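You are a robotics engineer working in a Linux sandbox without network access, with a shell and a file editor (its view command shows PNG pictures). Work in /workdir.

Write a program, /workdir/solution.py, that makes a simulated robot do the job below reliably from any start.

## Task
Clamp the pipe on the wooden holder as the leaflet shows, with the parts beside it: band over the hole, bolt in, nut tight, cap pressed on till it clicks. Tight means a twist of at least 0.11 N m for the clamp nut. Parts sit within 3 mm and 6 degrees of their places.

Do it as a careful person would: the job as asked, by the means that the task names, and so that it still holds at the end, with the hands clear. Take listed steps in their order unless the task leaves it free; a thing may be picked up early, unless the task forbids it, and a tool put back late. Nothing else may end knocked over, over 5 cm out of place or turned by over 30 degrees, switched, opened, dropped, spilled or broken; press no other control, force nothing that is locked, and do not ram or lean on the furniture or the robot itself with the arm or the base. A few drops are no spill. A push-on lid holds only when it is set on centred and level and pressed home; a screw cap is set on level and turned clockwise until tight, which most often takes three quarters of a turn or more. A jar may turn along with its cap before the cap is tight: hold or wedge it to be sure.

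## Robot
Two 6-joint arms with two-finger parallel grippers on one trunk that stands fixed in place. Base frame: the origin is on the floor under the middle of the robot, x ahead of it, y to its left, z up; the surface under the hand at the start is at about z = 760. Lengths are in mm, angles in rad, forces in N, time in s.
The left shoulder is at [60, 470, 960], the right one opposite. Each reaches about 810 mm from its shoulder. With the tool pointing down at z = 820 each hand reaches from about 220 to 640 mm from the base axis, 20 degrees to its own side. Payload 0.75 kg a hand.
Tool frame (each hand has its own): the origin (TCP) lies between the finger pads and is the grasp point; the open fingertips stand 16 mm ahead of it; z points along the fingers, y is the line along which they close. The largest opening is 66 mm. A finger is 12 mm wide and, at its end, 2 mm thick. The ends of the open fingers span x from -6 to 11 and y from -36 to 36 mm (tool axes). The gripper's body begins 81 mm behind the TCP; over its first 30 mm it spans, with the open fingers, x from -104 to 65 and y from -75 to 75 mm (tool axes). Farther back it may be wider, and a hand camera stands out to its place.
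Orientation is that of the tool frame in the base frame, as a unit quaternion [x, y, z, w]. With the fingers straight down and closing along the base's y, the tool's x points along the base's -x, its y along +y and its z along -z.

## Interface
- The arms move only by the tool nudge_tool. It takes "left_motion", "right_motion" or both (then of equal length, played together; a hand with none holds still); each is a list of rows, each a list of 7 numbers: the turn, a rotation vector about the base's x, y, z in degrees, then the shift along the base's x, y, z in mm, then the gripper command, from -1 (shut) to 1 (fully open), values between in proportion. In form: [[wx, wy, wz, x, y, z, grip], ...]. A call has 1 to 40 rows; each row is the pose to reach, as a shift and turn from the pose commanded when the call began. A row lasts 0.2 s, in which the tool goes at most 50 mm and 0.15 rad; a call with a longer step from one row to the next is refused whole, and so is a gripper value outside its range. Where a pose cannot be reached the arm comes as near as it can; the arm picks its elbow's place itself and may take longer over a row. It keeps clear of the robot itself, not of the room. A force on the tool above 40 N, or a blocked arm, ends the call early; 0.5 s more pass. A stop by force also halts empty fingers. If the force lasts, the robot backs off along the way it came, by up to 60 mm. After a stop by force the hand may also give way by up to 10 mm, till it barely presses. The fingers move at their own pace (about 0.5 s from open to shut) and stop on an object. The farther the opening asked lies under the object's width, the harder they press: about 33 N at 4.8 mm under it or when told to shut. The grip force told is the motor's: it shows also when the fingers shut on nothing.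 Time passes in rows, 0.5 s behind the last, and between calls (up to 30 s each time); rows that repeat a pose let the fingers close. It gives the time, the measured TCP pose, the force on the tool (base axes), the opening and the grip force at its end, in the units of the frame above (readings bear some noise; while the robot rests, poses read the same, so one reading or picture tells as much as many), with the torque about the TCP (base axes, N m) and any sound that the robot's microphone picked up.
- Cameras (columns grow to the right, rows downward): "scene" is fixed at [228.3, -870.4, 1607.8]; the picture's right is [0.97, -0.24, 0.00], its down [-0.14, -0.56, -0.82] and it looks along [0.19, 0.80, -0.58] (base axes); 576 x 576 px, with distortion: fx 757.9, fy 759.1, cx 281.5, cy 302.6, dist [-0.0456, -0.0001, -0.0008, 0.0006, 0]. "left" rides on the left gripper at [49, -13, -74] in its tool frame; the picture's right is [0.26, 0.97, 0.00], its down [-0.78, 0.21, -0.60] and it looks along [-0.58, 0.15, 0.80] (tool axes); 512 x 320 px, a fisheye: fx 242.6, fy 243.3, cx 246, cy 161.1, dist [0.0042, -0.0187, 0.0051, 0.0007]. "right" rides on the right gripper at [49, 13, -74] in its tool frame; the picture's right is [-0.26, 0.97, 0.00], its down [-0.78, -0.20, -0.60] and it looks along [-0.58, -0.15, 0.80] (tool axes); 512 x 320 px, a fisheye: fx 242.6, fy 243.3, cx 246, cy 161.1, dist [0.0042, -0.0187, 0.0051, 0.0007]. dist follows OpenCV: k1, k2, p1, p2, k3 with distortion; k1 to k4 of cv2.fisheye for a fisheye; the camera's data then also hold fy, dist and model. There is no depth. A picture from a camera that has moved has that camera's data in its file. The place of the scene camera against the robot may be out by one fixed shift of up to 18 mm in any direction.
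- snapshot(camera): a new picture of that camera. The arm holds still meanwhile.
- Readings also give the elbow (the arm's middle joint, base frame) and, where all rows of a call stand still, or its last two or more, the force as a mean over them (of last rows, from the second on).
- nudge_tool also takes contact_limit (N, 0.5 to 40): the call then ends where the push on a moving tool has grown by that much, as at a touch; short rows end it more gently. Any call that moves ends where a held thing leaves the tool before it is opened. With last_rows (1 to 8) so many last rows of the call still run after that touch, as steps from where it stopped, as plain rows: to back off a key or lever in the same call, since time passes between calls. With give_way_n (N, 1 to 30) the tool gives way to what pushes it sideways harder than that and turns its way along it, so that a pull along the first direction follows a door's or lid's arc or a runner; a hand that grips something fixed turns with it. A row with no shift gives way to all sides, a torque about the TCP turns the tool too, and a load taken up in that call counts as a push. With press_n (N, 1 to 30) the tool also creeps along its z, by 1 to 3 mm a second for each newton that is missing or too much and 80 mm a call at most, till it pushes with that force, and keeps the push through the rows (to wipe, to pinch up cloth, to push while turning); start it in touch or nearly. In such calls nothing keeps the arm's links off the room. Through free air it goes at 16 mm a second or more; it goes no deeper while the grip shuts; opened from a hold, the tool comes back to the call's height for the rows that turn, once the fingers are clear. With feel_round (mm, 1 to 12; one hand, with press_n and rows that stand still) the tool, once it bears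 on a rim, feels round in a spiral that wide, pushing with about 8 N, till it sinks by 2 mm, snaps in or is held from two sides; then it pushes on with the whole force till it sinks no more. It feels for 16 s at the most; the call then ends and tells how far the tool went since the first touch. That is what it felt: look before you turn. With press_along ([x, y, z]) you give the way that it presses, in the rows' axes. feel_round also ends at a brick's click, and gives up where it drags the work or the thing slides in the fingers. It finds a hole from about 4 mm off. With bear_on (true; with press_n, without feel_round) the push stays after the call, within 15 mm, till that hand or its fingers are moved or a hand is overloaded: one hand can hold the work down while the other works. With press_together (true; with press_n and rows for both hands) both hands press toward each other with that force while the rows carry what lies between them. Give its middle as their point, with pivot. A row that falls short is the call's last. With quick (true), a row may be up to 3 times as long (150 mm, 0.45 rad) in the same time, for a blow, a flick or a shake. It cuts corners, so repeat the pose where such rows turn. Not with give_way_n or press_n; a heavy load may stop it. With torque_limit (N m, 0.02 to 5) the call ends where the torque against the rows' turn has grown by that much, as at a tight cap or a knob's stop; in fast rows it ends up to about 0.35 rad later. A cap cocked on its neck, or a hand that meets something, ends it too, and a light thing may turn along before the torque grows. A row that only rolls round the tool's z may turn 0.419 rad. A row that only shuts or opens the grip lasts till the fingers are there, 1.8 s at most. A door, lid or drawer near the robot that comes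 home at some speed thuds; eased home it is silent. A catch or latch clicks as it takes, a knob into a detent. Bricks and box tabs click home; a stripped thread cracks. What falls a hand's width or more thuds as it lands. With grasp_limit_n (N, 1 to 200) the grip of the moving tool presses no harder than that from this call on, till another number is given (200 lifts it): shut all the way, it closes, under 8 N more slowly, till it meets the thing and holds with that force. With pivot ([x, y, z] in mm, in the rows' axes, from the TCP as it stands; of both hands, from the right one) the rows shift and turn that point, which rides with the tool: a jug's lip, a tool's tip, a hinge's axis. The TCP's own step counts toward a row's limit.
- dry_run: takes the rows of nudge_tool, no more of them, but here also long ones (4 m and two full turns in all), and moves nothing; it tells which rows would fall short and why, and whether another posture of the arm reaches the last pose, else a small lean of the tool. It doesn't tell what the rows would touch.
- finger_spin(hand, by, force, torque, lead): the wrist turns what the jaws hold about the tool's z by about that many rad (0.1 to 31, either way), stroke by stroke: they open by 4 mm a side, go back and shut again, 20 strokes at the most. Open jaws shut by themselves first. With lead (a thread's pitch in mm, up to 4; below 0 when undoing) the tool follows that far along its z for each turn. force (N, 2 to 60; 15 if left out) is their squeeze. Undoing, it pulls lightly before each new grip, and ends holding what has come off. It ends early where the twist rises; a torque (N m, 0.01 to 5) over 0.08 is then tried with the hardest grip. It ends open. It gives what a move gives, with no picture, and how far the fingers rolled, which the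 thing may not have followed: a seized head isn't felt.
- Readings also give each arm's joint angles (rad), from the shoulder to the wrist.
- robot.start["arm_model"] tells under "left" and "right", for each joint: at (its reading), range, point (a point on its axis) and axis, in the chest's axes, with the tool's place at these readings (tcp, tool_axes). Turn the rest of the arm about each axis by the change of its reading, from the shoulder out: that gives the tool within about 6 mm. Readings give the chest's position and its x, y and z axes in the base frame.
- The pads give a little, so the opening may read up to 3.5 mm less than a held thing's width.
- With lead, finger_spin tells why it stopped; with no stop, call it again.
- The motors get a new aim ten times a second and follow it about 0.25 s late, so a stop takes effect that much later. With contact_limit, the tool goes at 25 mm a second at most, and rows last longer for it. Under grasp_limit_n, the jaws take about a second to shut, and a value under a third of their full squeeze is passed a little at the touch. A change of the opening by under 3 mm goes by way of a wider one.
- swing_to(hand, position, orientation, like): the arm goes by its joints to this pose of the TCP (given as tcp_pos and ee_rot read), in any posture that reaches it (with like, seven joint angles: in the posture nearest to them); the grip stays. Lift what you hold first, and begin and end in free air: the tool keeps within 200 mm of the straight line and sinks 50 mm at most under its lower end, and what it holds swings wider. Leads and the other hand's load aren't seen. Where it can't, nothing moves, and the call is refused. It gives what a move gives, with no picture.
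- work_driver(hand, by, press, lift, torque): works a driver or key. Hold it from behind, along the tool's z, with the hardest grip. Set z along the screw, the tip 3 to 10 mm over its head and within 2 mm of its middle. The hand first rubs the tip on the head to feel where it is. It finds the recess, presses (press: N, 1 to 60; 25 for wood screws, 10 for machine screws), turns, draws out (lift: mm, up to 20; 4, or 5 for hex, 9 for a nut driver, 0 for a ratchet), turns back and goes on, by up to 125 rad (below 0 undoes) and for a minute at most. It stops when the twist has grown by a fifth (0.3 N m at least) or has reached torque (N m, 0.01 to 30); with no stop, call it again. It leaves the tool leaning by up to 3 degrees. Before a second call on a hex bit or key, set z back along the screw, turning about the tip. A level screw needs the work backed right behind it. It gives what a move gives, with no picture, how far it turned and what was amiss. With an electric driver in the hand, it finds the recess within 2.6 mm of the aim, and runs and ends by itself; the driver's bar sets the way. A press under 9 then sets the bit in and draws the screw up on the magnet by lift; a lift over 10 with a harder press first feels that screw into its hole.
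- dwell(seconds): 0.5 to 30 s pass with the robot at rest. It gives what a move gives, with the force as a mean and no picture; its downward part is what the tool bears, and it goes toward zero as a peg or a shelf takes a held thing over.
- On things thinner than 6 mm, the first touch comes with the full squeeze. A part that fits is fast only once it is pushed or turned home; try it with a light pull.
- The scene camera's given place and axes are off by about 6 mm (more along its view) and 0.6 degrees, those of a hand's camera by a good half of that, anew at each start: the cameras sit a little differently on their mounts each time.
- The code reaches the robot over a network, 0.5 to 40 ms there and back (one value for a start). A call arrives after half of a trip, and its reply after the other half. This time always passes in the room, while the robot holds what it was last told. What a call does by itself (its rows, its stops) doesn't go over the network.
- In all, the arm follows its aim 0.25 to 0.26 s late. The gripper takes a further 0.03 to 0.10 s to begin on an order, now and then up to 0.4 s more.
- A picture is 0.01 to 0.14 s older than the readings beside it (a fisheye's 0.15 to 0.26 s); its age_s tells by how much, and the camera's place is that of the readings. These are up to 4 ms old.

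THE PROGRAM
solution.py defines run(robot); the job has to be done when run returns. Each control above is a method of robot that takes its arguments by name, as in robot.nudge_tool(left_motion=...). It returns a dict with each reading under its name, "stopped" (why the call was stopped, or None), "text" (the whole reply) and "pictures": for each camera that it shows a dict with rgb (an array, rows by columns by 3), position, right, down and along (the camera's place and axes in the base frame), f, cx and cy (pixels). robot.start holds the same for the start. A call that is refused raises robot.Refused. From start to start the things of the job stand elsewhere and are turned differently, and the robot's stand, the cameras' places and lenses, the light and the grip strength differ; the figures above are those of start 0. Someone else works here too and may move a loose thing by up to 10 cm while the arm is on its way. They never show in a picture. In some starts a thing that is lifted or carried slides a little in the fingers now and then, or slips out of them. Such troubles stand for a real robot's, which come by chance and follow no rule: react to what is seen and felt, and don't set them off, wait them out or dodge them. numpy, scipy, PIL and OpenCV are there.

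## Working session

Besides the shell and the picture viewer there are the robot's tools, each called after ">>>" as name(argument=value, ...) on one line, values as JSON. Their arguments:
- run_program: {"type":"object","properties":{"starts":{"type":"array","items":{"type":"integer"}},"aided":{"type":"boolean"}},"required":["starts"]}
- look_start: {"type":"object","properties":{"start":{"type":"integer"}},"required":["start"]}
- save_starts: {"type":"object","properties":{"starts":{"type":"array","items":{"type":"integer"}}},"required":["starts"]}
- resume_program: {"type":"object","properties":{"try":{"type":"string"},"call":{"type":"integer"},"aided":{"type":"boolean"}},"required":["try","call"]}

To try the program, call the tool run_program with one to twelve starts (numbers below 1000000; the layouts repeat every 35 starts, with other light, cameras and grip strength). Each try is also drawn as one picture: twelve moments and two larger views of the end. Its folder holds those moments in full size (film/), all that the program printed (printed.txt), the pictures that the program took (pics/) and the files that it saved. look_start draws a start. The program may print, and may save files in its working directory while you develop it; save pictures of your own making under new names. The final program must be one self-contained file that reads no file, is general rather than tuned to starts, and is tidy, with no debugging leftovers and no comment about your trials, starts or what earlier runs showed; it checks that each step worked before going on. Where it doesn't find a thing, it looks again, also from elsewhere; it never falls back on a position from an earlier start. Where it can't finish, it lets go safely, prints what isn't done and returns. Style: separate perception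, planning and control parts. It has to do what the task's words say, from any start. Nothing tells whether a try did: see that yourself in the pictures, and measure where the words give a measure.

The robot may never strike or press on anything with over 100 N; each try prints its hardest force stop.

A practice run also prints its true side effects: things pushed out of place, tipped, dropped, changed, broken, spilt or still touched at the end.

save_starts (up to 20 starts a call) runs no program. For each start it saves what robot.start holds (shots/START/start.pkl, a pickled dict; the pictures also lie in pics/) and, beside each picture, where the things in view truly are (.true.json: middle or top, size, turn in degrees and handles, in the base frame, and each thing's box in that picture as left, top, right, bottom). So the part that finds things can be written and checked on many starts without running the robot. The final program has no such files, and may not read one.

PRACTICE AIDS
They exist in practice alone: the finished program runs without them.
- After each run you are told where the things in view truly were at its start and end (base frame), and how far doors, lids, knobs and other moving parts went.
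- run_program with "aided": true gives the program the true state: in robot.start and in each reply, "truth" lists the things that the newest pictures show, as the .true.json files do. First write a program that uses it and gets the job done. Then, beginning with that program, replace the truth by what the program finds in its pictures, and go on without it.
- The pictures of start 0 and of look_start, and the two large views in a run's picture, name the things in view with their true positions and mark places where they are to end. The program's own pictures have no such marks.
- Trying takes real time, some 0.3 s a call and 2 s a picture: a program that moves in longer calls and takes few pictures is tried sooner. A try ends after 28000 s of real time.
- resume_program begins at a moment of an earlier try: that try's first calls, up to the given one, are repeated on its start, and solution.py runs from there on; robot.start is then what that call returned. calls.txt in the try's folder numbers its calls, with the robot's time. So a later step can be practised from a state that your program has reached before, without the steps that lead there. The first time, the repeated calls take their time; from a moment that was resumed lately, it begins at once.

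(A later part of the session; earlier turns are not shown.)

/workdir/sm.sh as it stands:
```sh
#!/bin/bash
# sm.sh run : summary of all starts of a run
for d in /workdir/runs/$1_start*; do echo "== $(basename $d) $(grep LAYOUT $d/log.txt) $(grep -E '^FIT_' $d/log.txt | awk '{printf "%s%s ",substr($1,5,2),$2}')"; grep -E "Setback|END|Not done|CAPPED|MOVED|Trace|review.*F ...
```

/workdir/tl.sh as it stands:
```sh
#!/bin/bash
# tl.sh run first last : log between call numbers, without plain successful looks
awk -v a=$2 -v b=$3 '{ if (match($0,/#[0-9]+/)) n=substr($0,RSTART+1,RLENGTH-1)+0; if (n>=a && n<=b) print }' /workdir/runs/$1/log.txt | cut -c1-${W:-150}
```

>>> run_program(starts=[40,75,58,128,50,54,37,41,163,59], aided=true)

```text
start 40: the program ran to its end; ended at 941 s after 650 calls; force stops 0; side effects: none; picture: runs/034_start40/film.png
truly, at the start (base frame, mm): steel band clamp middle [486.0, -145.0, 773.0], turned -110.0 degrees; short carriage bolt middle [389.0, -84.0, 775.0], turned 154.0 degrees; clamp nut middle [299.0, -135.0, 764.0], turned -53.0 degrees; white end cap middle [417.0, -271.0, 773.0], turned 161.0 degrees; tall socket middle [385.0, -18.0, 792.0], turned -80.0 degrees; spare repair clamp sprung half middle [376.0, -681.0, 990.0], turned to 16.4 degrees (shut 0.0, open 60.0); spare repair clamp middle [370.0, -682.0, 965.0], turned -80.0 degrees; clamp leaflet middle [633.0, -19.0, 854.0], turned -91.0 degrees
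truly, at the end (base frame, mm): steel band clamp middle [450.0, 9.0, 810.0], turned -90.0 degrees; short carriage bolt middle [432.0, 9.0, 813.0], turned 173.0 degrees; clamp nut middle [432.0, 9.0, 821.0], turned -74.0 degrees; white end cap middle [466.0, -64.0, 810.0], turned 180.0 degrees; spare repair clamp sprung half middle [376.0, -681.0, 990.0], turned to 16.4 degrees (shut 0.0, open 60.0); spare repair clamp middle [370.0, -682.0, 965.0], turned -80.0 degrees; tall socket middle [385.0, -18.0, 792.0], turned -80.0 degrees
truly, parts that move: spare repair clamp sprung half turns from 0 (shut) to 60 (open) degrees: 16.4 at the start, 16.4 to 16.4 on the way, 16.4 at the end; blue bleed cock turns from 0 (shut) to 90 (open) degrees: 0 at the start, 0 to 0 on the way, 0 at the end

start 75: the program ran to its end; ended at 995 s after 630 calls; force stops 0; side effects: none; picture: runs/034_start75/film.png
truly, at the start (base frame, mm): steel band clamp middle [486.0, -145.0, 773.0], turned -110.0 degrees; short carriage bolt middle [389.0, -83.0, 775.0], turned 154.0 degrees; clamp nut middle [299.0, -135.0, 764.0], turned -53.0 degrees; white end cap middle [417.0, -271.0, 773.0], turned 161.0 degrees; tall socket middle [385.0, -18.0, 792.0], turned -80.0 degrees; clamp leaflet middle [633.0, -19.0, 854.0], turned -91.0 degrees; steel parts dish middle [570.0, -690.0, 981.0], turned -90.0 degrees
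truly, at the end (base frame, mm): steel band clamp middle [450.0, 11.0, 810.0], turned -90.0 degrees; short carriage bolt middle [432.0, 11.0, 813.0], turned 173.0 degrees; clamp nut middle [432.0, 11.0, 821.0], turned -71.0 degrees; white end cap middle [466.0, -64.0, 810.0], turned 180.0 degrees; spare repair clamp sprung half middle [376.0, -681.0, 990.0], turned to 16.4 degrees (shut 0.0, open 60.0); spare repair clamp middle [370.0, -682.0, 965.0], turned -80.0 degrees; tall socket middle [385.0, -18.0, 792.0], turned -80.0 degrees
truly, parts that move: spare repair clamp sprung half turns from 0 (shut) to 60 (open) degrees: 16.4 at the start, 16.4 to 16.4 on the way, 16.4 at the end; blue bleed cock turns from 0 (shut) to 90 (open) degrees: 0 at the start, 0 to 0 on the way, 0 at the end; hose connector release collar slides from 0 (shut) to 4 (open) mm: -0 at the start, -0 to -0 on the way, -0 at the end

start 58: the program ran to its end; ended at 816 s after 473 calls; force stops 1, the hardest at 40 N; side effects: none; picture: runs/034_start58/film.png
truly, at the start (base frame, mm): steel band clamp middle [456.0, -101.0, 773.0], turned -87.0 degrees; short carriage bolt middle [367.0, -28.0, 775.0], turned -142.0 degrees; clamp nut middle [352.0, 138.0, 764.0], turned 145.0 degrees; white end cap middle [573.0, -155.0, 773.0], turned -39.0 degrees; tall socket middle [436.0, 15.0, 792.0], turned -61.0 degrees
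truly, at the end (base frame, mm): steel band clamp middle [500.0, 60.0, 810.0], turned -90.0 degrees; short carriage bolt middle [482.0, 60.0, 813.0], turned -99.0 degrees; clamp nut middle [482.0, 60.0, 821.0], turned 112.0 degrees; white end cap middle [516.0, -14.0, 810.0], turned 180.0 degrees; spare repair clamp sprung half middle [426.0, -631.0, 990.0], turned to 16.4 degrees (shut 0.0, open 60.0); spare repair clamp middle [420.0, -632.0, 965.0], turned -80.0 degrees; carriage bolt middle [389.0, -747.0, 968.0], turned 120.0 degrees; tall socket middle [436.0, 15.0, 792.0], turned -61.0 degrees; clamp leaflet middle [653.0, 187.0, 854.0], turned -73.0 degrees
truly, parts that move: spare repair clamp sprung half turns from 0 (shut) to 60 (open) degrees: 16.4 at the start, 16.4 to 16.4 on the way, 16.4 at the end; blue bleed cock turns from 0 (shut) to 90 (open) degrees: 0 at the start, 0 to 0 on the way, 0 at the end

start 128: the program ran to its end; ended at 727 s after 416 calls; force stops 0; side effects: none; picture: runs/034_start128/film.png
truly, at the start (base frame, mm): steel band clamp middle [456.0, -101.0, 773.0], turned -87.0 degrees; short carriage bolt middle [367.0, -28.0, 775.0], turned -142.0 degrees; clamp nut middle [352.0, 138.0, 764.0], turned 145.0 degrees; white end cap middle [573.0, -155.0, 773.0], turned -39.0 degrees; tall socket middle [436.0, 15.0, 792.0], turned -61.0 degrees; spare repair clamp sprung half middle [426.0, -631.0, 990.0], turned to 16.4 degrees (shut 0.0, open 60.0); spare repair clamp middle [420.0, -632.0, 965.0], turned -80.0 degrees
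truly, at the end (base frame, mm): steel band clamp middle [500.0, 59.0, 810.0], turned -90.0 degrees; short carriage bolt middle [482.0, 59.0, 813.0], turned -97.0 degrees; clamp nut middle [482.0, 59.0, 821.0], turned 83.0 degrees; white end cap middle [516.0, -14.0, 810.0], turned 180.0 degrees; spare repair clamp sprung half middle [426.0, -631.0, 990.0], turned to 16.4 degrees (shut 0.0, open 60.0); spare repair clamp middle [420.0, -632.0, 965.0], turned -80.0 degrees; tall socket middle [436.0, 15.0, 792.0], turned -61.0 degrees; carriage bolt middle [389.0, -747.0, 968.0], turned 120.0 degrees; clamp leaflet middle [653.0, 187.0, 854.0], turned -73.0 degrees
truly, parts that move: spare repair clamp sprung half turns from 0 (shut) to 60 (open) degrees: 16.4 at the start, 16.4 to 16.4 on the way, 16.4 at the end; blue bleed cock turns from 0 (shut) to 90 (open) degrees: 0 at the start, 0 to 0 on the way, 0 at the end

start 50: the program ran to its end; ended at 778 s after 483 calls; force stops 0; side effects: none; picture: runs/034_start50/film.png
truly, at the start (base frame, mm): steel band clamp middle [426.0, -184.0, 773.0], turned -113.0 degrees; short carriage bolt middle [309.0, -36.0, 775.0], turned -171.0 degrees; clamp nut middle [358.0, 18.0, 764.0], turned 138.0 degrees; white end cap middle [337.0, -321.0, 773.0], turned -52.0 degrees; tall socket middle [349.0, -86.0, 792.0], turned -87.0 degrees; spare repair clamp sprung half middle [376.0, -681.0, 990.0], turned to 16.4 degrees (shut 0.0, open 60.0); spare repair clamp middle [370.0, -682.0, 965.0], turned -80.0 degrees; clamp leaflet middle [651.0, 39.0, 854.0], turned -90.0 degrees; steel parts dish middle [570.0, -690.0, 981.0], turned -90.0 degrees
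truly, at the end (base frame, mm): steel band clamp middle [450.0, 11.0, 810.0], turned -90.0 degrees; short carriage bolt middle [432.0, 11.0, 813.0], turned 173.0 degrees; clamp nut middle [432.0, 11.0, 821.0], turned 76.0 degrees; white end cap middle [466.0, -64.0, 810.0], turned 0.0 degrees; tall socket middle [349.0, -86.0, 792.0], turned -87.0 degrees; spare repair clamp sprung half middle [376.0, -681.0, 990.0], turned to 16.4 degrees (shut 0.0, open 60.0); spare repair clamp middle [370.0, -682.0, 965.0], turned -80.0 degrees
truly, parts that move: spare repair clamp sprung half turns from 0 (shut) to 60 (open) degrees: 16.4 at the start, 16.4 to 16.4 on the way, 16.4 at the end

start 54: the program ran to its end; ended at 944 s after 610 calls; force stops 0; side effects: none; picture: runs/034_start54/film.png
truly, at the start (base frame, mm): steel band clamp middle [521.0, -134.0, 773.0], turned -117.0 degrees; short carriage bolt middle [325.0, -129.0, 775.0], turned -105.0 degrees; clamp nut middle [416.0, -112.0, 764.0], turned -139.0 degrees; white end cap middle [316.0, -70.0, 773.0], turned -15.0 degrees; tall socket middle [331.0, 5.0, 792.0], turned -80.0 degrees; clamp leaflet middle [636.0, 113.0, 854.0], turned -78.0 degrees; spare repair clamp sprung half middle [376.0, -681.0, 990.0], turned to 16.4 degrees (shut 0.0, open 60.0); spare repair clamp middle [370.0, -682.0, 965.0], turned -80.0 degrees
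truly, at the end (base frame, mm): steel band clamp middle [450.0, 11.0, 810.0], turned -90.0 degrees; short carriage bolt middle [432.0, 11.0, 813.0], turned -7.0 degrees; clamp nut middle [432.0, 11.0, 821.0], turned 173.0 degrees; white end cap middle [466.0, -64.0, 810.0], turned 0.0 degrees; spare repair clamp sprung half middle [376.0, -681.0, 990.0], turned to 16.4 degrees (shut 0.0, open 60.0); spare repair clamp middle [370.0, -682.0, 965.0], turned -80.0 degrees; tall socket middle [331.0, 5.0, 792.0], turned -80.0 degrees
truly, parts that move: spare repair clamp sprung half turns from 0 (shut) to 60 (open) degrees: 16.4 at the start, 16.4 to 16.4 on the way, 16.4 at the end; blue bleed cock turns from 0 (shut) to 90 (open) degrees: 0 at the start, 0 to 0 on the way, 0 at the end; red supply valve lever turns from 0 (shut) to 90 (open) degrees: 0 at the start, 0 to 0 on the way, 0 at the end

start 37: the program ran to its end; ended at 951 s after 697 calls; force stops 0; side effects: none; picture: runs/034_start37/film.png
truly, at the start (base frame, mm): steel band clamp middle [517.0, -202.0, 773.0], turned -128.0 degrees; short carriage bolt middle [435.0, -69.0, 775.0], turned 64.0 degrees; clamp nut middle [357.0, -28.0, 764.0], turned -120.0 degrees; white end cap middle [369.0, -178.0, 773.0], turned -124.0 degrees; tall socket middle [382.0, 36.0, 792.0], turned -97.0 degrees; spare repair clamp sprung half middle [426.0, -681.0, 990.0], turned to 16.4 degrees (shut 0.0, open 60.0); spare repair clamp middle [420.0, -682.0, 965.0], turned -80.0 degrees; steel parts dish middle [620.0, -690.0, 981.0], turned -90.0 degrees
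truly, at the end (base frame, mm): steel band clamp middle [500.0, 9.0, 810.0], turned -90.0 degrees; short carriage bolt middle [482.0, 9.0, 813.0], turned 85.0 degrees; clamp nut middle [482.0, 9.0, 821.0], turned -98.0 degrees; white end cap middle [516.0, -64.0, 810.0], turned 0.0 degrees; tall socket middle [382.0, 36.0, 792.0], turned -97.0 degrees
truly, parts that move: spare repair clamp sprung half turns from 0 (shut) to 60 (open) degrees: 16.4 at the start, 16.4 to 16.4 on the way, 16.4 at the end; blue bleed cock turns from 0 (shut) to 90 (open) degrees: 0 at the start, 0 to 0 on the way, 0 at the end

start 41: the program ran to its end; ended at 702 s after 369 calls; force stops 0; side effects: none; picture: runs/034_start41/film.png
truly, at the start (base frame, mm): steel band clamp middle [569.0, -204.0, 773.0], turned -89.0 degrees; short carriage bolt middle [396.0, -206.0, 775.0], turned 85.0 degrees; clamp nut middle [393.0, 32.0, 764.0], turned -132.0 degrees; white end cap middle [474.0, -239.0, 773.0], turned 20.0 degrees; tall socket middle [356.0, -14.0, 792.0], turned -106.0 degrees; clamp leaflet middle [614.0, 88.0, 854.0], turned -81.0 degrees
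truly, at the end (base frame, mm): steel band clamp middle [450.0, -40.0, 810.0], turned -90.0 degrees; short carriage bolt middle [431.0, -40.0, 813.0], turned 84.0 degrees; clamp nut middle [431.0, -40.0, 821.0], turned 160.0 degrees; white end cap middle [466.0, -114.0, 810.0], turned -180.0 degrees; tall socket middle [356.0, -14.0, 792.0], turned -106.0 degrees; spare repair clamp sprung half middle [376.0, -731.0, 990.0], turned to 16.4 degrees (shut 0.0, open 60.0); spare repair clamp middle [370.0, -732.0, 965.0], turned -80.0 degrees
truly, parts that move: spare repair clamp sprung half turns from 0 (shut) to 60 (open) degrees: 16.4 at the start, 16.4 to 16.4 on the way, 16.4 at the end; blue bleed cock turns from 0 (shut) to 90 (open) degrees: 0 at the start, 0 to 0 on the way, 0 at the end; red supply valve lever turns from 0 (shut) to 90 (open) degrees: 0 at the start, 0 to 0 on the way, 0 at the end; hose connector release collar slides from 0 (shut) to 4 (open) mm: -0 at the start, -0 to -0 on the way, -0 at the end; gauge needle turns from 0 (shut) to 270 (open) degrees: -0 at the start, -0 to -0 on the way, -0 at the end

start 163: the program ran to its end; ended at 709 s after 420 calls; force stops 0; side effects: none; picture: runs/034_start163/film.png
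truly, at the start (base frame, mm): steel band clamp middle [456.0, -101.0, 773.0], turned -87.0 degrees; short carriage bolt middle [367.0, -28.0, 775.0], turned -142.0 degrees; clamp nut middle [352.0, 138.0, 764.0], turned 145.0 degrees; white end cap middle [573.0, -155.0, 773.0], turned -39.0 degrees; tall socket middle [436.0, 15.0, 792.0], turned -61.0 degrees
truly, at the end (base frame, mm): steel band clamp middle [500.0, 60.0, 810.0], turned -90.0 degrees; short carriage bolt middle [482.0, 60.0, 813.0], turned -97.0 degrees; clamp nut middle [482.0, 60.0, 821.0], turned 81.0 degrees; white end cap middle [516.0, -14.0, 810.0], turned 180.0 degrees; spare repair clamp sprung half middle [426.0, -631.0, 990.0], turned to 16.4 degrees (shut 0.0, open 60.0); carriage bolt middle [389.0, -747.0, 968.0], turned 120.0 degrees; tall socket middle [436.0, 15.0, 792.0], turned -61.0 degrees; clamp leaflet middle [653.0, 187.0, 854.0], turned -73.0 degrees
truly, parts that move: spare repair clamp sprung half turns from 0 (shut) to 60 (open) degrees: 16.4 at the start, 16.4 to 16.4 on the way, 16.4 at the end; blue bleed cock turns from 0 (shut) to 90 (open) degrees: 0 at the start, 0 to 0 on the way, 0 at the end

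start 59: the program ran to its end; ended at 838 s after 455 calls; force stops 0; side effects: none; picture: runs/034_start59/film.png
truly, at the start (base frame, mm): steel band clamp middle [585.0, -77.0, 773.0], turned -67.0 degrees; short carriage bolt middle [417.0, -63.0, 775.0], turned -40.0 degrees; clamp nut middle [400.0, 32.0, 764.0], turned 145.0 degrees; white end cap middle [399.0, -121.0, 773.0], turned -81.0 degrees; tall socket middle [404.0, 246.0, 792.0], turned -105.0 degrees; clamp leaflet middle [683.0, 159.0, 854.0], turned -68.0 degrees
truly, at the end (base frame, mm): steel band clamp middle [500.0, 110.0, 810.0], turned -90.0 degrees; short carriage bolt middle [482.0, 110.0, 813.0], turned 174.0 degrees; clamp nut middle [482.0, 110.0, 821.0], turned 22.0 degrees; white end cap middle [516.0, 36.0, 810.0], turned 0.0 degrees; tall socket middle [404.0, 246.0, 792.0], turned -105.0 degrees; spare repair clamp sprung half middle [426.0, -581.0, 990.0], turned to 16.4 degrees (shut 0.0, open 60.0); spare repair clamp middle [420.0, -582.0, 965.0], turned -80.0 degrees; steel parts dish middle [620.0, -590.0, 981.0], turned -90.0 degrees
truly, parts that move: spare repair clamp sprung half turns from 0 (shut) to 60 (open) degrees: 16.4 at the start, 16.4 to 16.4 on the way, 16.4 at the end; blue bleed cock turns from 0 (shut) to 90 (open) degrees: 0 at the start, 0 to 0 on the way, 0 at the end; red supply valve lever turns from 0 (shut) to 90 (open) degrees: 0 at the start, 0 to 0 on the way, 0 at the end
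```

```bash
cd /workdir && cp tmp/solution_028_good.py solution.py && rm -rf tmp/src_034 && cp -r src tmp/src_034 && ./sm.sh 034; ./py tmp/nu1.py 034; grep -c 'settle . False' runs/034_*/log.txt
```

```text
== 034_start128 LAYOUT 23 [517.3, 59.7] BA#32 BO#74 NU#185 CA#375 
  MOVED bolt [367.0, -28.0, 775.0] -> [341.0, 23.0, 775.0] -142.0 0 at #77
  #375 review {'band': np.True_, 'bolt': np.True_, 'nut': np.False_}
END calls 416 wall 1009 cpu 33 mem 195 {'nudge_tool': (278, 831), 'snapshot': (138, 147)}
== 034_start163 LAYOUT 23 [517.3, 59.7] BA#31 BO#75 NU#173 CA#380 
END calls 420 wall 1027 cpu 32 mem 193 {'nudge_tool': (283, 840), 'snapshot': (137, 152)}
== 034_start37 LAYOUT 2 [517.3, 9.700000000000003] BA#30 BO#107 NU#209 CA#651 
END calls 697 wall 1268 cpu 45 mem 193 {'nudge_tool': (510, 1048), 'snapshot': (187, 174)}
== 034_start40 LAYOUT 5 [467.29999999999995, 9.700000000000003] BA#53 BO#100 NU#186 CA#611 
END calls 650 wall 1277 cpu 41 mem 206 {'nudge_tool': (468, 1050), 'snapshot': (182, 186)}
== 034_start41 LAYOUT 6 [467.29999999999995, -40.3] BA#31 BO#77 NU#166 CA#326 
  MOVED nut [393.0, 32.0, 764.0] -> [325.0, 61.0, 764.0] -141.0 0 at #168
END calls 369 wall 1000 cpu 32 mem 193 {'nudge_tool': (241, 808), 'snapshot': (128, 157)}
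== 034_start50 LAYOUT 15 [467.29999999999995, 9.700000000000003] BA#31 BO#77 NU#228 CA#441 
  MOVED bolt [309.0, -36.0, 775.0] -> [301.0, 22.0, 775.0] -164.0 0 at #80
END calls 483 wall 1074 cpu 39 mem 194 {'nudge_tool': (319, 853), 'snapshot': (164, 182)}
== 034_start54 LAYOUT 19 [467.29999999999995, 9.700000000000003] BA#62 BO#101 NU#213 CA#572 
  MOVED bolt [325.0, -129.0, 775.0] -> [323.0, -190.0, 775.0] -105.0 0 at #113
END calls 610 wall 1264 cpu 45 mem 223 {'nudge_tool': (415, 1007), 'snapshot': (195, 209)}
== 034_start58 LAYOUT 23 [517.3, 59.7] BA#31 BA#76 BO#104 NU#197 CA#431 
  #65 nudge_tool: stopped in row 4 (right hand): the force on the tool passed its limit at 40 N (the readings 
Setback: the band ran into something.
  #431 review {'band': np.True_, 'bolt': np.True_, 'nut': np.False_}
END calls 473 wall 1070 cpu 33 mem 194 {'nudge_tool': (336, 900), 'snapshot': (137, 138)}
== 034_start59 LAYOUT 24 [517.3, 109.7] BA#48 BO#115 NU#224 CA#395 
  MOVED cap [399.0, -121.0, 773.0] -> [348.0, -140.0, 773.0] -80.0 0 at #117
END calls 455 wall 1132 cpu 35 mem 213 {'nudge_tool': (306, 933), 'snapshot': (149, 161)}
== 034_start75 LAYOUT 5 [467.29999999999995, 9.700000000000003] BA#82 BO#126 NU#210 CA#591 
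END calls 630 wall 1298 cpu 44 mem 251 {'nudge_tool': (438, 1071), 'snapshot': (192, 183)}
034_start128  l miss 1.0 -1.4 3.1 Fz 2 z 69.1 | roll d(-3.6 -2.4 2.6) Fz 0 tilt 0 4 E 1.6 0.0 0.9 OK
034_start163  l miss 1.4 -0.9 3.6 Fz 4 z 70.9 | roll d(-5.7 -1.3 0.7) Fz -2 tilt 0 4 E 1.5 -0.5 1.5 OK
034_start37   l miss 0.6 -1.1 3.1 Fz 2 z 69.5 | roll d(-4.6 -0.9 2.9) Fz -3 tilt 1 4 E 0.9 -0.2 0.1 OK
034_start40   r miss 0.1 0.9 5.2 Fz 5 z 70.6 | roll d(-0.4 -1.1 5.2) Fz 1 tilt 0 5 E 0.9 1.3 2.8 OK
034_start41   r miss 0.9 1.2 3.9 Fz 6 z 69.0 | roll d(0.0 -3.0 -0.6) Fz 0 tilt 1 4 E 1.1 -1.0 1.4 OK
034_start50   l miss 0.9 -1.3 3.6 Fz 3 z 68.7 | roll d(-2.5 -0.4 -0.2) Fz 2 tilt 1 3 E 1.5 -0.6 0.4 OK
034_start54   r miss 1.8 1.3 7.0 Fz 6 z 72.0 | roll d(0.0 -4.3 -0.9) Fz 1 tilt 0 5 E 0.8 -0.0 5.9 OK
034_start58   l miss 0.7 -1.6 4.5 Fz 5 z 70.5 | roll d(-2.6 -1.1 0.3) Fz -1 tilt 0 3 E 1.4 0.3 1.8 OK
034_start59   l miss 0.5 -0.4 1.9 Fz 3 z 66.9 | roll d(-1.3 -3.0 2.0) Fz 0 tilt 2 2 E 1.7 -0.1 -0.6 OK
034_start75   r miss 0.0 0.9 3.7 Fz 3 z 69.4 | roll d(-0.5 -2.9 2.8) Fz -2 tilt 0 5 E 1.4 1.1 0.9 OK
runs/034_start128/log.txt:0
runs/034_start163/log.txt:0
runs/034_start37/log.txt:3
runs/034_start40/log.txt:1
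runs/034_start41/log.txt:0
runs/034_start50/log.txt:1
runs/034_start54/log.txt:0
runs/034_start58/log.txt:4
runs/034_start59/log.txt:0
runs/034_start75/log.txt:1
```

```bash
cd /workdir && for s in 128 58; do echo == $s; cat runs/034_start$s/printed.txt | tail -5; grep -n "review" runs/034_start$s/log.txt; done; cat src/n_job.py
```

```text
== 128
164:  #185 review {'band': np.True_, 'bolt': np.True_}
354:  #375 review {'band': np.True_, 'bolt': np.True_, 'nut': np.False_}
== 58
56:  #76 review {'band': np.True_}
177:  #197 review {'band': np.True_, 'bolt': np.True_}
401:  #431 review {'band': np.True_, 'bolt': np.True_, 'nut': np.False_}

# ======================================================================================
# The job
# ======================================================================================

AWAY = {'band': -Y, 'bolt': -X, 'nut': Z, 'cap': -Y}   # how each part comes off the holder again
WATCH = {   # what the other hand looks at: the point, the dip, and the bearings of left and right
    'band': ((0, PIPE_END + 10, PIPE_Z), 30, (-45, 30)),
    'bolt': ((-45, -20, 45), 20, (-40, 60)),
    'nut': ((BOLT_X, 0, 62), 20, (-40, 60)),
    'cap': ((0, PIPE_END, PIPE_Z), 30, (-45, 30)),
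}
HOOK_DEPTHS = {'band': 2.5, 'cap': 0.0}   # how far over the pipe's end a mouth is when its lip is lowered
HOOK_Y = -38.5   # the band's slot is beside the block here, and its far prong still rests on it


class Fitting:
    """A part in one hand on its way to its place, while the other hand's camera watches.

    Places are poses of the part in the holder's frame.
    """

    def __init__(self, hands, side, name, turn_of_part):
        self.hands, self.belief, self.eyes = hands, hands.belief, hands.eyes
        self.side, self.arm, self.name, self.turn = side, hands.arms[side], name, turn_of_part
        self.watched, self.in_plain_view = False, True
        self.grip = self.belief.at(name, side)

    @property
    def at(self):
        return self.belief.at(self.name, 'holder') @ inverse(self.turn)

    @property
    def nose(self):
        """The point of the part that goes in first, in the tool frame."""
        return (self.belief.at(self.name, self.side) @ MOUTHS.get(self.name, np.eye(4)))[:3, 3]

    def tool(self, place):
        tool = self.hands.held_at(self.side, self.belief.at('holder') @ place @ self.turn)
        reached = self.belief.tool_at(self.side, self.belief.joints_for(self.side, tool))
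        if np.linalg.norm((reached - tool)[:3, 3]) > 6:
            raise Trouble(f'held like this, the {self.name} does not reach its place')
        return tool

    def approach(self, place):
        self.hands.make_way(self.side, [self.tool(p) for p in (place, *WORK[self.name])])
        self.hands.go(self.side, self.tool(place))
        self.look()

    def watch(self):
        point, dip, bearings = WATCH[self.name]
        side = other_side(self.side)
        self.watched = self.hands.view(side, apply(self.belief.at('holder'), point), 175,
                                       bearing=bearings[SIDES.index(side)], dip=dip, stiffness=2)

    def move(self, places, pace, **how):
        tools = [self.tool(place) for place in np.reshape(places, (-1, 4, 4))]
        if not self.arm.line(tools, pace, **{'rest': 1, **how}):
            raise Trouble(f'the {self.name} ran into something')

    def step(self, place, within=1.0, pace=1.5):
        if not self.arm.step(self.tool(place), within, self.nose, pace, rest=1):
            raise Trouble(f'the {self.name} ran into something')

    def settle(self, place, within):
        self.arm.settle(self.tool(place), within, self.nose)

    def look(self, touched=False):
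        """Takes pictures, and follows the holder, the band on it and the held part in them."""
        eyes, held = self.eyes, self.arm.holding
        pictures = [eyes.picture(side) for side in [self.side] + [other_side(self.side)] * self.watched]
        for picture in pictures:
            eyes.see(picture, 'holder')
        if 'band' in self.belief.mounted and held != 'band' and self.name != 'cap':
            eyes.find_band_on_pipe(pictures)
        if touched:
            eyes.allow_swing(held)
        if held:
            eyes.see_held(pictures, held, self.in_plain_view)
        return pictures

    def check_grip(self):
        """A part that has swung in the fingers will do only where the hand has room to lean."""
        if angle_between(self.grip, self.belief.at(self.name, self.side)) < 16 * DEG:
            return
        tools = [self.tool(place) for place in WORK[self.name]]
        if self.name == 'bolt' or self.hands.planner.room(self.side, tools).min() < 3:
            raise Trouble(f'the {self.name} has swung in the fingers')

    def back_out(self):
        away = AWAY[self.name]
        way = away @ (WORK[self.name][0][:3, 3] - self.at[:3, 3])
        if way > -5:
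            self.arm.relax()
            self.move(pose((way + 5) * away) @ self.at, 4)

    def leave(self, opening, way=45.0):
        """Lets go of the part, which now is on the holder, and looks at it from a little way off."""
        self.hands.let_go(self.side, opening)
        self.belief.mounted.add(self.name)
        self.hands.back_off(self.side, way)
        return self.look()


class Job:
    """The four steps of the leaflet, each of which checks its work and can be tried again."""

    def __init__(self, robot):
        self.hands = Hands(robot)
        self.belief, self.eyes, self.scout = self.hands.belief, self.hands.eyes, Scout(self.hands)
        self.steps = {'band': self.fit_band, 'bolt': self.fit_bolt, 'nut': self.fit_nut, 'cap': self.fit_cap}
        self.done, self.work, self.clicked = set(), None, False
        self.nut_allowances = iter((2.1, 2.5))   # a first result near the limit is bettered

    def place_of(self, name):
        return self.belief.at(name, 'holder')

    @property
    def band_y(self):
        return self.place_of('band')[1, 3]

    @property
    def band_roll(self):
        return roll_of(self.place_of('band'))

    def fetch(self, name):
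        """Gets a part into a hand that can bring it to its place."""
        hands, chooser, misses = self.hands, self.hands.chooser, 0
        for _ in range(9):
            mounted = name in self.belief.mounted
            if not mounted:
                self.scout.locate(name)
            plan = chooser.plan(name, direct=mounted)
            if plan is None:
                if not mounted:
                    self.scout.shun(name)
                raise Lost(f'no arm can bring the {name} to its place')
            side, grasp, alike, stop = plan
            self.belief.reframe(name, alike)
            if not hands.pick(side, name, grasp, FAINT if misses else CLEAR):
                misses += 1
                if misses % 3 == 0:
                    self.scout.shun(name)
                continue
            if not mounted:
                hands.lift(side)
            if stop is not None:
                hands.put_down(side, stop)
                continue
            turn_of_part = chooser.turn_as_mounted(name) if mounted else chooser.turn_at_work(side, name, grasp)
            if turn_of_part is not None:
                self.work = Fitting(hands, side, name, turn_of_part)
                return self.work
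            hands.lay_aside(side)
        raise Trouble(f'the {name} did not get into the right hand')

    def slip_on(self, work):
        """Hooks a part's upper lip over the pipe's end, levels the part and pushes it on."""
        work.approach(on_pipe(work.name, -18, 5, NOSES[work.name]))
        work.watch()
        work.look()
        for deeper, beside in ((0, 0.8), (-2, 2), (1.5, 0.8), (-1, -0.5)):
            if self.try_mouth(work, NOSES[work.name], HOOK_DEPTHS[work.name] + deeper, beside):
                return
        raise Trouble(f'the {work.name} did not go onto the pipe')

    def try_mouth(self, work, nose, depth, beside):
        """A soft arm glances off the pipe's end to one side, so the mouth is aimed a little to the other."""
        def place(*how, share=1.0):
            return pose(share * beside * (X if work.side == 'left' else -X)) @ on_pipe(work.name, *how)

        work.move(place(-10, 5, nose), 4)
        work.look()
        work.check_grip()
        work.settle(place(-8, 5, nose), (1, 2.5, 1.5))
        work.move([place(depth, 5, nose), place(depth + 2, -3, nose), place(9, -2, 4),
                   place(16, -0.5, share=0)], 2, touching=True)
        work.look(touched=True)
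        if is_on_pipe(work.name, work.at, 9):
            return True
        work.move(place(-13, 5, nose), 4, touching=True)
        work.look(touched=True)
        return False

    # ---- the band ----

    def fit_band(self):
        work = self.fetch('band')
        if 'band' in self.belief.mounted:
            work.watch()
        else:
            self.slip_on(work)
            self.belief.mounted.add('band')
        for nose in (0, 4, -4, 8):   # a band that is only just on the pipe jams unless it is in line
            if depth_on_pipe('band', work.at) < 22:
                work.move(on_pipe('band', 27, 0, nose), 2, touching=True)
        along = self.belief.at('holder')[:3, 1]
        for y in (max(self.band_y, -55), -1):
            if self.band_y < -8:
                work.move(pose((0, y, PIPE_Z - 0.5)) @ spin(Y, DEG), 5, touching=True, force=5 * along)
            work.look()
        for _ in range(4):
            if abs(self.band_y) < 1.3:
                break
            work.arm.shove(pose(-self.band_y * along) @ work.arm.tool, (np.inf, 0.9, np.inf))
            work.look()
        work.leave(45)
        if abs(self.band_y) > 2.7 or self.band_roll < DROOP - 6:
            raise Trouble('the band is not over the hole')

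    # ---- the bolt ----
    # The loose band's lower lug lies on the block, so that the bolt's head cannot get under it
    # there. The band is therefore pushed to the block's edge, hooked from below, and brought back.

    def fit_bolt(self):
        work = self.fetch('bolt')
        if 'bolt' in self.belief.mounted:
            work.in_plain_view = False
            work.watch()
            work.move(pose(2 * Z) @ work.at, 1.5)
            self.square_neck(work)
        else:
            work.approach(pose((-43, self.band_y + 28, 82)))
            work.watch()
            self.shove_band(work)
            self.hook_band(work)
        self.carry_band(work)
        self.seat_bolt(work)

    def watch_band(self, work):
        work.look()
        if work.in_plain_view:
            work.check_grip()
        if self.band_roll < DROOP - 10:
            raise Trouble('the band has fallen off the block')

    def berth(self):
        """The x at which the bolt goes round the lugs: closer to them where the socket stands near."""
        x, y = self.place_of('socket')[:2, 3] if 'socket' in self.belief.known else (np.inf, 0)
        aside = y - np.clip(y, HOOK_Y - 3, HOOK_Y + 35)
        return next((out for out in (-66, -63, -60, -58) if np.hypot(out - x, aside) > 24), -56.5)

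    def shove_band(self, work):
        """Pushes the band along with the bolt's neck; the head passes between the lugs."""
        def place(y, x=-42.5, z=43.7):
            return pose((x, y, z))

        x, _, z = work.at[:3, 3]
        work.move([place(self.band_y + 28, x, np.clip(z, 45, 70)), place(self.band_y + 28, z=45)], 6)
        work.look()
        work.settle(place(self.band_y + 28), (2, 4, 1.3))
        if self.band_y > -25:
            work.move(place(-13), 4, rest=2)
            self.watch_band(work)
        for _ in range(6):
            if self.band_y < HOOK_Y + 1.7:
                work.move(place(self.band_y + 26, self.berth(), 44.3), 5)
                return
            y = min(work.at[1, 3], self.band_y + 20.4) + HOOK_Y + 0.3 - self.band_y
            work.arm.shove(work.tool(place(y)), (4, 1.2, 3), work.nose)
            self.watch_band(work)
        raise Trouble('the band did not slide')

    def hook_band(self, work):
        """Brings the bolt's head up under the lower lug, and its neck into the slot."""
        def place(x, beside=0.0, z=None):
            grip = apply(self.belief.at(work.side, 'bolt'), BOLT_PAD)[2]
            y = np.clip(self.band_y, HOOK_Y - 3, HOOK_Y) - beside
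            return pose((max(x, down), y, z or 42.4 - grip / 2))

        out = self.berth()
        down = min(out, -59)
        for _ in range(4):
            work.move(pose((out, HOOK_Y - 2, 44)), 5)
            self.watch_band(work)
            if self.band_y > HOOK_Y + 3:
                self.shove_band(work)
                continue
            work.settle(place(down, 2, 44), (-58 - down, 2.5, 4))
            work.move([place(-65, 2), place(-61, 1)], 5)
            self.watch_band(work)
            work.settle(place(-60), (2, 1, 1))
            work.step(place(-50))
            self.watch_band(work)
            work.step(pose((-49, self.band_y, 40.5)), (1, 1, 2))
            self.watch_band(work)
            if self.band_roll > DROOP + 3:
                work.in_plain_view = False
                inside = pose((-41.5, self.band_y, 40.5))
                work.step(inside)
                self.square_neck(work, pose(Y) @ inside)
                if work.at[0, 3] > -45:
                    return
            work.move([pose((x, HOOK_Y + 1.5, 42)) for x in (work.at[0, 3], down)], 3)
            work.in_plain_view = True
            self.watch_band(work)
        raise Trouble('the bolt did not get under the lug')

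    def square_neck(self, work, toward=None):
        """Turns the bolt to and fro, so that the slot's sides set its neck square in the fingers."""
        place = work.at if toward is None else toward
        work.move([place @ spin(Z, angle * DEG) for angle in (9, -9, 0)], 5, touching=toward is not None)
        self.watch_band(work)

    def carry_band(self, work):
        for _ in range(5):
            x, y = min(work.at[0, 3], BOLT_X - 3), work.at[1, 3] - self.band_y
            if abs(self.band_y) > 10:
                work.move([pose((x, work.at[1, 3], 41.5)), pose((x, y - 1, 41.5))], 3)
            else:
                work.settle(pose((x, y, BOLT_Z + 1.3)), (2, 1, 0.9))
            self.watch_band(work)
            if abs(self.band_y) < 1.3 and abs(work.at[2, 3] - BOLT_Z - 1.3) < 1.2:
                return
        if abs(self.band_y) > 2.7:
            raise Trouble('the band did not come along with the bolt')

    def seat_bolt(self, work):
        y = work.at[1, 3] - self.band_y
        work.step(pose((BOLT_X - 6.5, y, BOLT_Z + 1.5)))
        self.square_neck(work)
        work.step(pose((BOLT_X - 2.5, y, BOLT_Z + 1.3)))
        work.step(pose((BOLT_X + 1, y, BOLT_Z + 1)))
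        work.step(pose((min(BOLT_X + 0.5, work.at[0, 3] + 1), y, BOLT_Z - 0.5)), (1, 1, 1.5), 1)
        work.leave(24)
        if not self.scout.review(('band', 'bolt')).get('bolt'):
            raise Trouble('the bolt is not in the slot')
        if self.place_of('bolt')[0, 3] < BOLT_X - 5.5 or abs(self.band_y) > 6:
            raise Trouble('the bolt is not home')

    # ---- the nut ----

    def fit_nut(self):
        spanner = self.reach_for_nut() if 'nut' in self.belief.mounted else None
        spanner = spanner or self.start_nut(self.fetch('nut'))
        spanner.tighten()
        spanner.true_up()
        self.hands.back_off(spanner.arm.side)
        self.scout.review(('band', 'bolt', 'nut'))
        allowed = next(self.nut_allowances, 2.9)
        if abs(self.band_y) > allowed or self.place_of('nut')[0, 3] < BOLT_X - allowed:
            raise Trouble('the tight nut is not in its place')

    def reach_for_nut(self):
        """Goes back to a nut that is on the bolt, and loosens it a little; None if it is not there."""
        height = max(NUT_SEAT, self.place_of('nut')[2, 3] - 1.5)
        spanner = min((Spanner(Fitting(self.hands, side, 'nut', np.eye(4)), height) for side in SIDES),
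                      key=lambda spanner: spanner.lean)
        self.work = work = spanner.work
        spanner.book()
        work.arm.set_gap(NUT_GAP, 1)
        self.hands.go(work.side, spanner.stance(30, spanner.bearing))
        work.watch()
        self.eyes.find_nut_on_bolt(work.look()[:1])
        flats = spanner.bearing + wrap(yaw_of(self.belief.at('nut')) - spanner.bearing, FLAT)
        work.arm.line(spanner.stance(16, flats), 4)
        work.arm.settle(spanner.stance(15, flats), (1.2, 1.2, 3), NUT_PAD)
        work.arm.step(spanner.stance(1, flats), (1, 1, 2), NUT_PAD, 3)
        if not spanner.feel_for_nut():
            self.belief.drop('nut')
            self.hands.back_off(work.side)
            return None
        spanner.turn(-FLAT / 2)
        spanner.release()
        return spanner

    def start_nut(self, work):
        """Sets the nut on the bolt and turns it; if it has caught, it lifts the band's lugs."""
        def place(height, beside=0.0):
            x, y, _ = self.place_of('bolt')[:3, 3]
            return pose((x + beside, y, BOLT_Z + BOLT_H + height))

        spanner = Spanner(work)
        inward = pose(-1.2 * turn(Z * spanner.bearing)[:, 0])   # a hand that is held up swings outward
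        work.approach(place(25))
        work.in_plain_view = False
        spanner.book()
        work.watch()
        for beside in (0, 0, -2.5, 2, -5):
            work.move(place(11, beside), 4)
            work.look()
            work.settle(place(6, beside), (1.5, 1.5, 1.5))
            work.look()
            work.settle(place(5, beside), (0.8, 0.8, 2.5))
            work.step(inward @ place(-4, beside), (0.7, 0.7, 3))
            spanner.height = THREAD_START
            spanner.note_pivot()
            spanner.turn(FLAT)
            work.turn = pose(rot=self.place_of('nut')[:3, :3])
            work.step(pose(7 * Z) @ work.at, (1, 1, 2))
            work.look()
            if self.band_roll > 5:
                break
            work.turn = spin(Z, yaw_of(work.turn))
            work.move([place(14), place(14) @ spin(Z, FLAT)], 6)
            work.turn = spin(Z, yaw_of(self.place_of('nut')))
        else:
            raise Trouble('the nut did not catch the thread')
        work.step(pose((BOLT_X, work.at[1, 3] - self.band_y, THREAD_START - 0.5)))
        work.arm.unhand()
        self.belief.mounted.add('nut')
        spanner.release()
        return spanner

    # ---- the cap ----

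    def fit_cap(self):
        work = self.fetch('cap')
        work.arm.heard = ''
        if 'cap' in self.belief.mounted:
            work.watch()
        else:
            self.slip_on(work)
        work.move(on_pipe('cap', CAP_DEPTH + 2, -0.3), 2, touching=True, rest=2)
        self.press_cap(work)
        if not self.eyes.find_cap_on_pipe(work.leave(50, 60)) or not self.cap_is_home():
            raise Trouble('the cap is not home')

    def press_cap(self, work):
        work.look()
        if not is_on_pipe('cap', work.at, 8):
            raise Trouble('the cap is not on the pipe')
        along = self.belief.at('holder')[:3, 1]
        for force in (11, 18, 24, 31, 38, None):
            self.clicked = any(sound in work.arm.heard for sound in ('snap', 'click'))
            if self.clicked:
                return
            if force:
                work.arm.push(force * along, self.belief.at('cap')[:3, 3])
        raise Trouble('the cap did not click')

    def cap_is_home(self):
        return self.clicked and depth_on_pipe('cap', self.place_of('cap')) > CAP_DEPTH - 3

    # ---- the whole ----

    def free_hands(self):
        """Sets down or lets go of what the hands hold, and brings them out of the way."""
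        hands, work = self.hands, self.work
        for side, arm in hands.arms.items():
            if arm.holding and arm.holding not in self.belief.mounted:
                if work and work.name == arm.holding:
                    work.back_out()
                hands.lay_aside(side)
            elif arm.holding:
                hands.let_go(side, arm.gap + 14)
            elif arm.gap < NUT_GAP - 2:
                arm.set_gap(NUT_GAP)
            if hands.planner.room(side, arm.tool)[0] < 12:
                hands.back_off(side)
        hands.planner.booked = {side: [] for side in SIDES}
        for side in SIDES:
            hands.park(side)

    def take_stock(self, name):
        """After a step went wrong: sees what is on the holder, and which steps still stand."""
        belief, doubtful = self.belief, {}
        if name in belief.slots and (name not in belief.known or name in belief.mounted - {'nut'}):
            doubtful[name] = self.place_of(name)
        if self.work and name == 'nut' and name not in belief.mounted:
            doubtful['bolt'] = self.place_of('bolt')
        self.work = None
        seen = self.scout.review(belief.mounted.union(doubtful))
        if 'nut' in doubtful:   # it shows poorly on the bolt, so the fingers will feel for it there
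            seen['nut'] = seen.get('bolt') and np.linalg.norm((doubtful['nut'] - WORK['nut'][0])[:3, 3]) < 25
        for part, there in seen.items():
            if there:
                belief.mounted.add(part)
            elif part in doubtful:
                belief.put(part, 'holder', doubtful[part], spread(30, 30))
                belief.drop(part)
        self.done &= belief.mounted
        if 'band' in self.done and (self.band_roll < DROOP - 10
                                    or self.band_y < -10 and 'bolt' not in belief.known):
            self.done.discard('band')
        if 'cap' in belief.mounted and self.cap_is_home():
            self.done.add('cap')

    def missing(self):
        return [name for name in self.steps if name not in self.done]

    def run(self):
        failed, patience = None, 16
        while patience > 0:
            name = failed
            try:
                if failed:
                    self.free_hands()
                if self.hands.chooser.bare is None:
                    self.scout.look_round()
                elif failed:
                    self.take_stock(failed)
                for name in self.missing():
                    self.steps[name]()
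                    self.done.add(name)
                    self.work = None
                break
            except Trouble as trouble:
                print(f'Setback: {trouble}.')
                failed = name or 'band'
                patience -= 5 if isinstance(trouble, Lost) else 1
        self.finish()

    def finish(self):
        for _ in range(3):
            try:
                self.free_hands()
                break
            except Trouble as trouble:
                print(f'Setback: {trouble}.')
        print('Not done: ' + ', '.join(self.missing()) + '.' if self.missing() else 'The pipe is clamped.')


def run(robot):
    Job(robot).run()
```

```bash
cd /workdir && W=190 ./tl.sh 034_start58 50 78
```

```text
  #51 r band ok 0.43 n162 d3.1/3 (-46.1 -160.3 49.3) r-8.4 y1 E(1.4 -0.9 -0.0) T t6 y3 slip(-1 1 3 0 3 -1)
SLIP_ON  #51 t162
  #53 r holder ok 0.49 n31 d2.6/0 
  #53 r band NO 0.23 n154 d0.0/0 (-0.7 -134.2 60.0) r-0.1 y0 E(1.6 -1.6 -1.0) T t14 y1 slip(1 1 3 0 3 0)
  #53 r band NO 0.31 n162 d0.0/0 (-0.7 -134.2 60.0) r-0.1 y0 E(1.6 -1.6 -1.0) T t14 y1 slip(1 1 3 0 3 0)
  #55 r band ok 0.27 n154 d1.2/1 (-1.5 -132.9 61.1) r0.7 y0 E(0.8 -1.2 0.3) T t14 y1 slip(0 1 4 -1 4 0)
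  #56 l band ok 0.36 n233 d0.7/2 (-1.0 -133.1 61.1) r2.1 y0 E(1.3 -1.5 0.7) T t14 y1 slip(0 1 4 0 5 0)
  #57 line r (-0.3 -1.0 -1.4)(-0.3 0.4 0.1) F(11 7 -4) tip(0.4 -150.9 60.2)
  #58 r band ok 0.27 n154 d0.7/1 (-1.6 -127.0 62.5) r1.3 y1 E(0.7 -0.4 0.9) T t14 y1 slip(1 1 4 -0 6 1)
  #59 l band ok 0.34 n228 d0.6/0 (-1.6 -126.8 62.0) r1.3 y1 E(0.7 -0.3 0.4) T t14 y1 slip(1 1 4 -0 6 1)
  #60 settle r True n1 q2 1.21 (0.2 -0.6 -0.7)(0.0 0.7 0.4) F(-1 -1 -2)
  #61 line r (1.5 -0.1 0.8)(-0.1 -0.3 0.1) F(0 1 4) tip(3.2 -124.0 42.4)
  #62 r band ok 0.29 n156 d1.3/3 (0.4 -102.5 48.9) r-0.7 y-1 E(0.7 -1.6 -0.4) T t1 y1 slip(0 0 3 -3 5 -1)
  #63 l band ok 0.33 n223 d0.3/1 (0.4 -102.6 49.1) r-0.4 y-0 E(0.7 -1.8 0.0) T t1 y1 slip(0 0 3 -2 5 -0)
  #64 line r (1.2 -4.8 -0.9)(-0.7 -0.0 0.6) F(-14 -13 8) tip(2.8 -116.5 41.1)
  #65 nudge_tool: stopped in row 4 (right hand): the force on the tool passed its limit at 40 N (the readings are from after the stop); the commanded pose is now the measured one
  #65 line r (1.6 -39.1 -0.7)(-1.3 0.3 0.5) F(4 3 3) tip(2.8 -115.7 40.9)
Setback: the band ran into something.
FREE_HANDS  #65 t207
TAKE_STOCK band #70 t223
  #72 l band ok 0.36 n228 d0.4/1 (0.0 -94.4 49.3) r-1.2 y-0 E(1.3 -1.7 -0.0) T t2 y0
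  #74 l band ok 0.45 n117 d0.6/0 (-0.1 -93.1 49.2) r0.3 y0 E(1.2 -0.4 0.3) T t2 y0
  #76 l band ok 0.39 n224 d0.5/0 (-0.1 -92.7 49.3) r0.1 y0 E(1.2 -0.1 0.3) T t2 y0
  #76 review {'band': np.True_}
FIT_BAND  #76 t238
  #76 plan band ('right', 22, False)
PICK right band #76 t238
```

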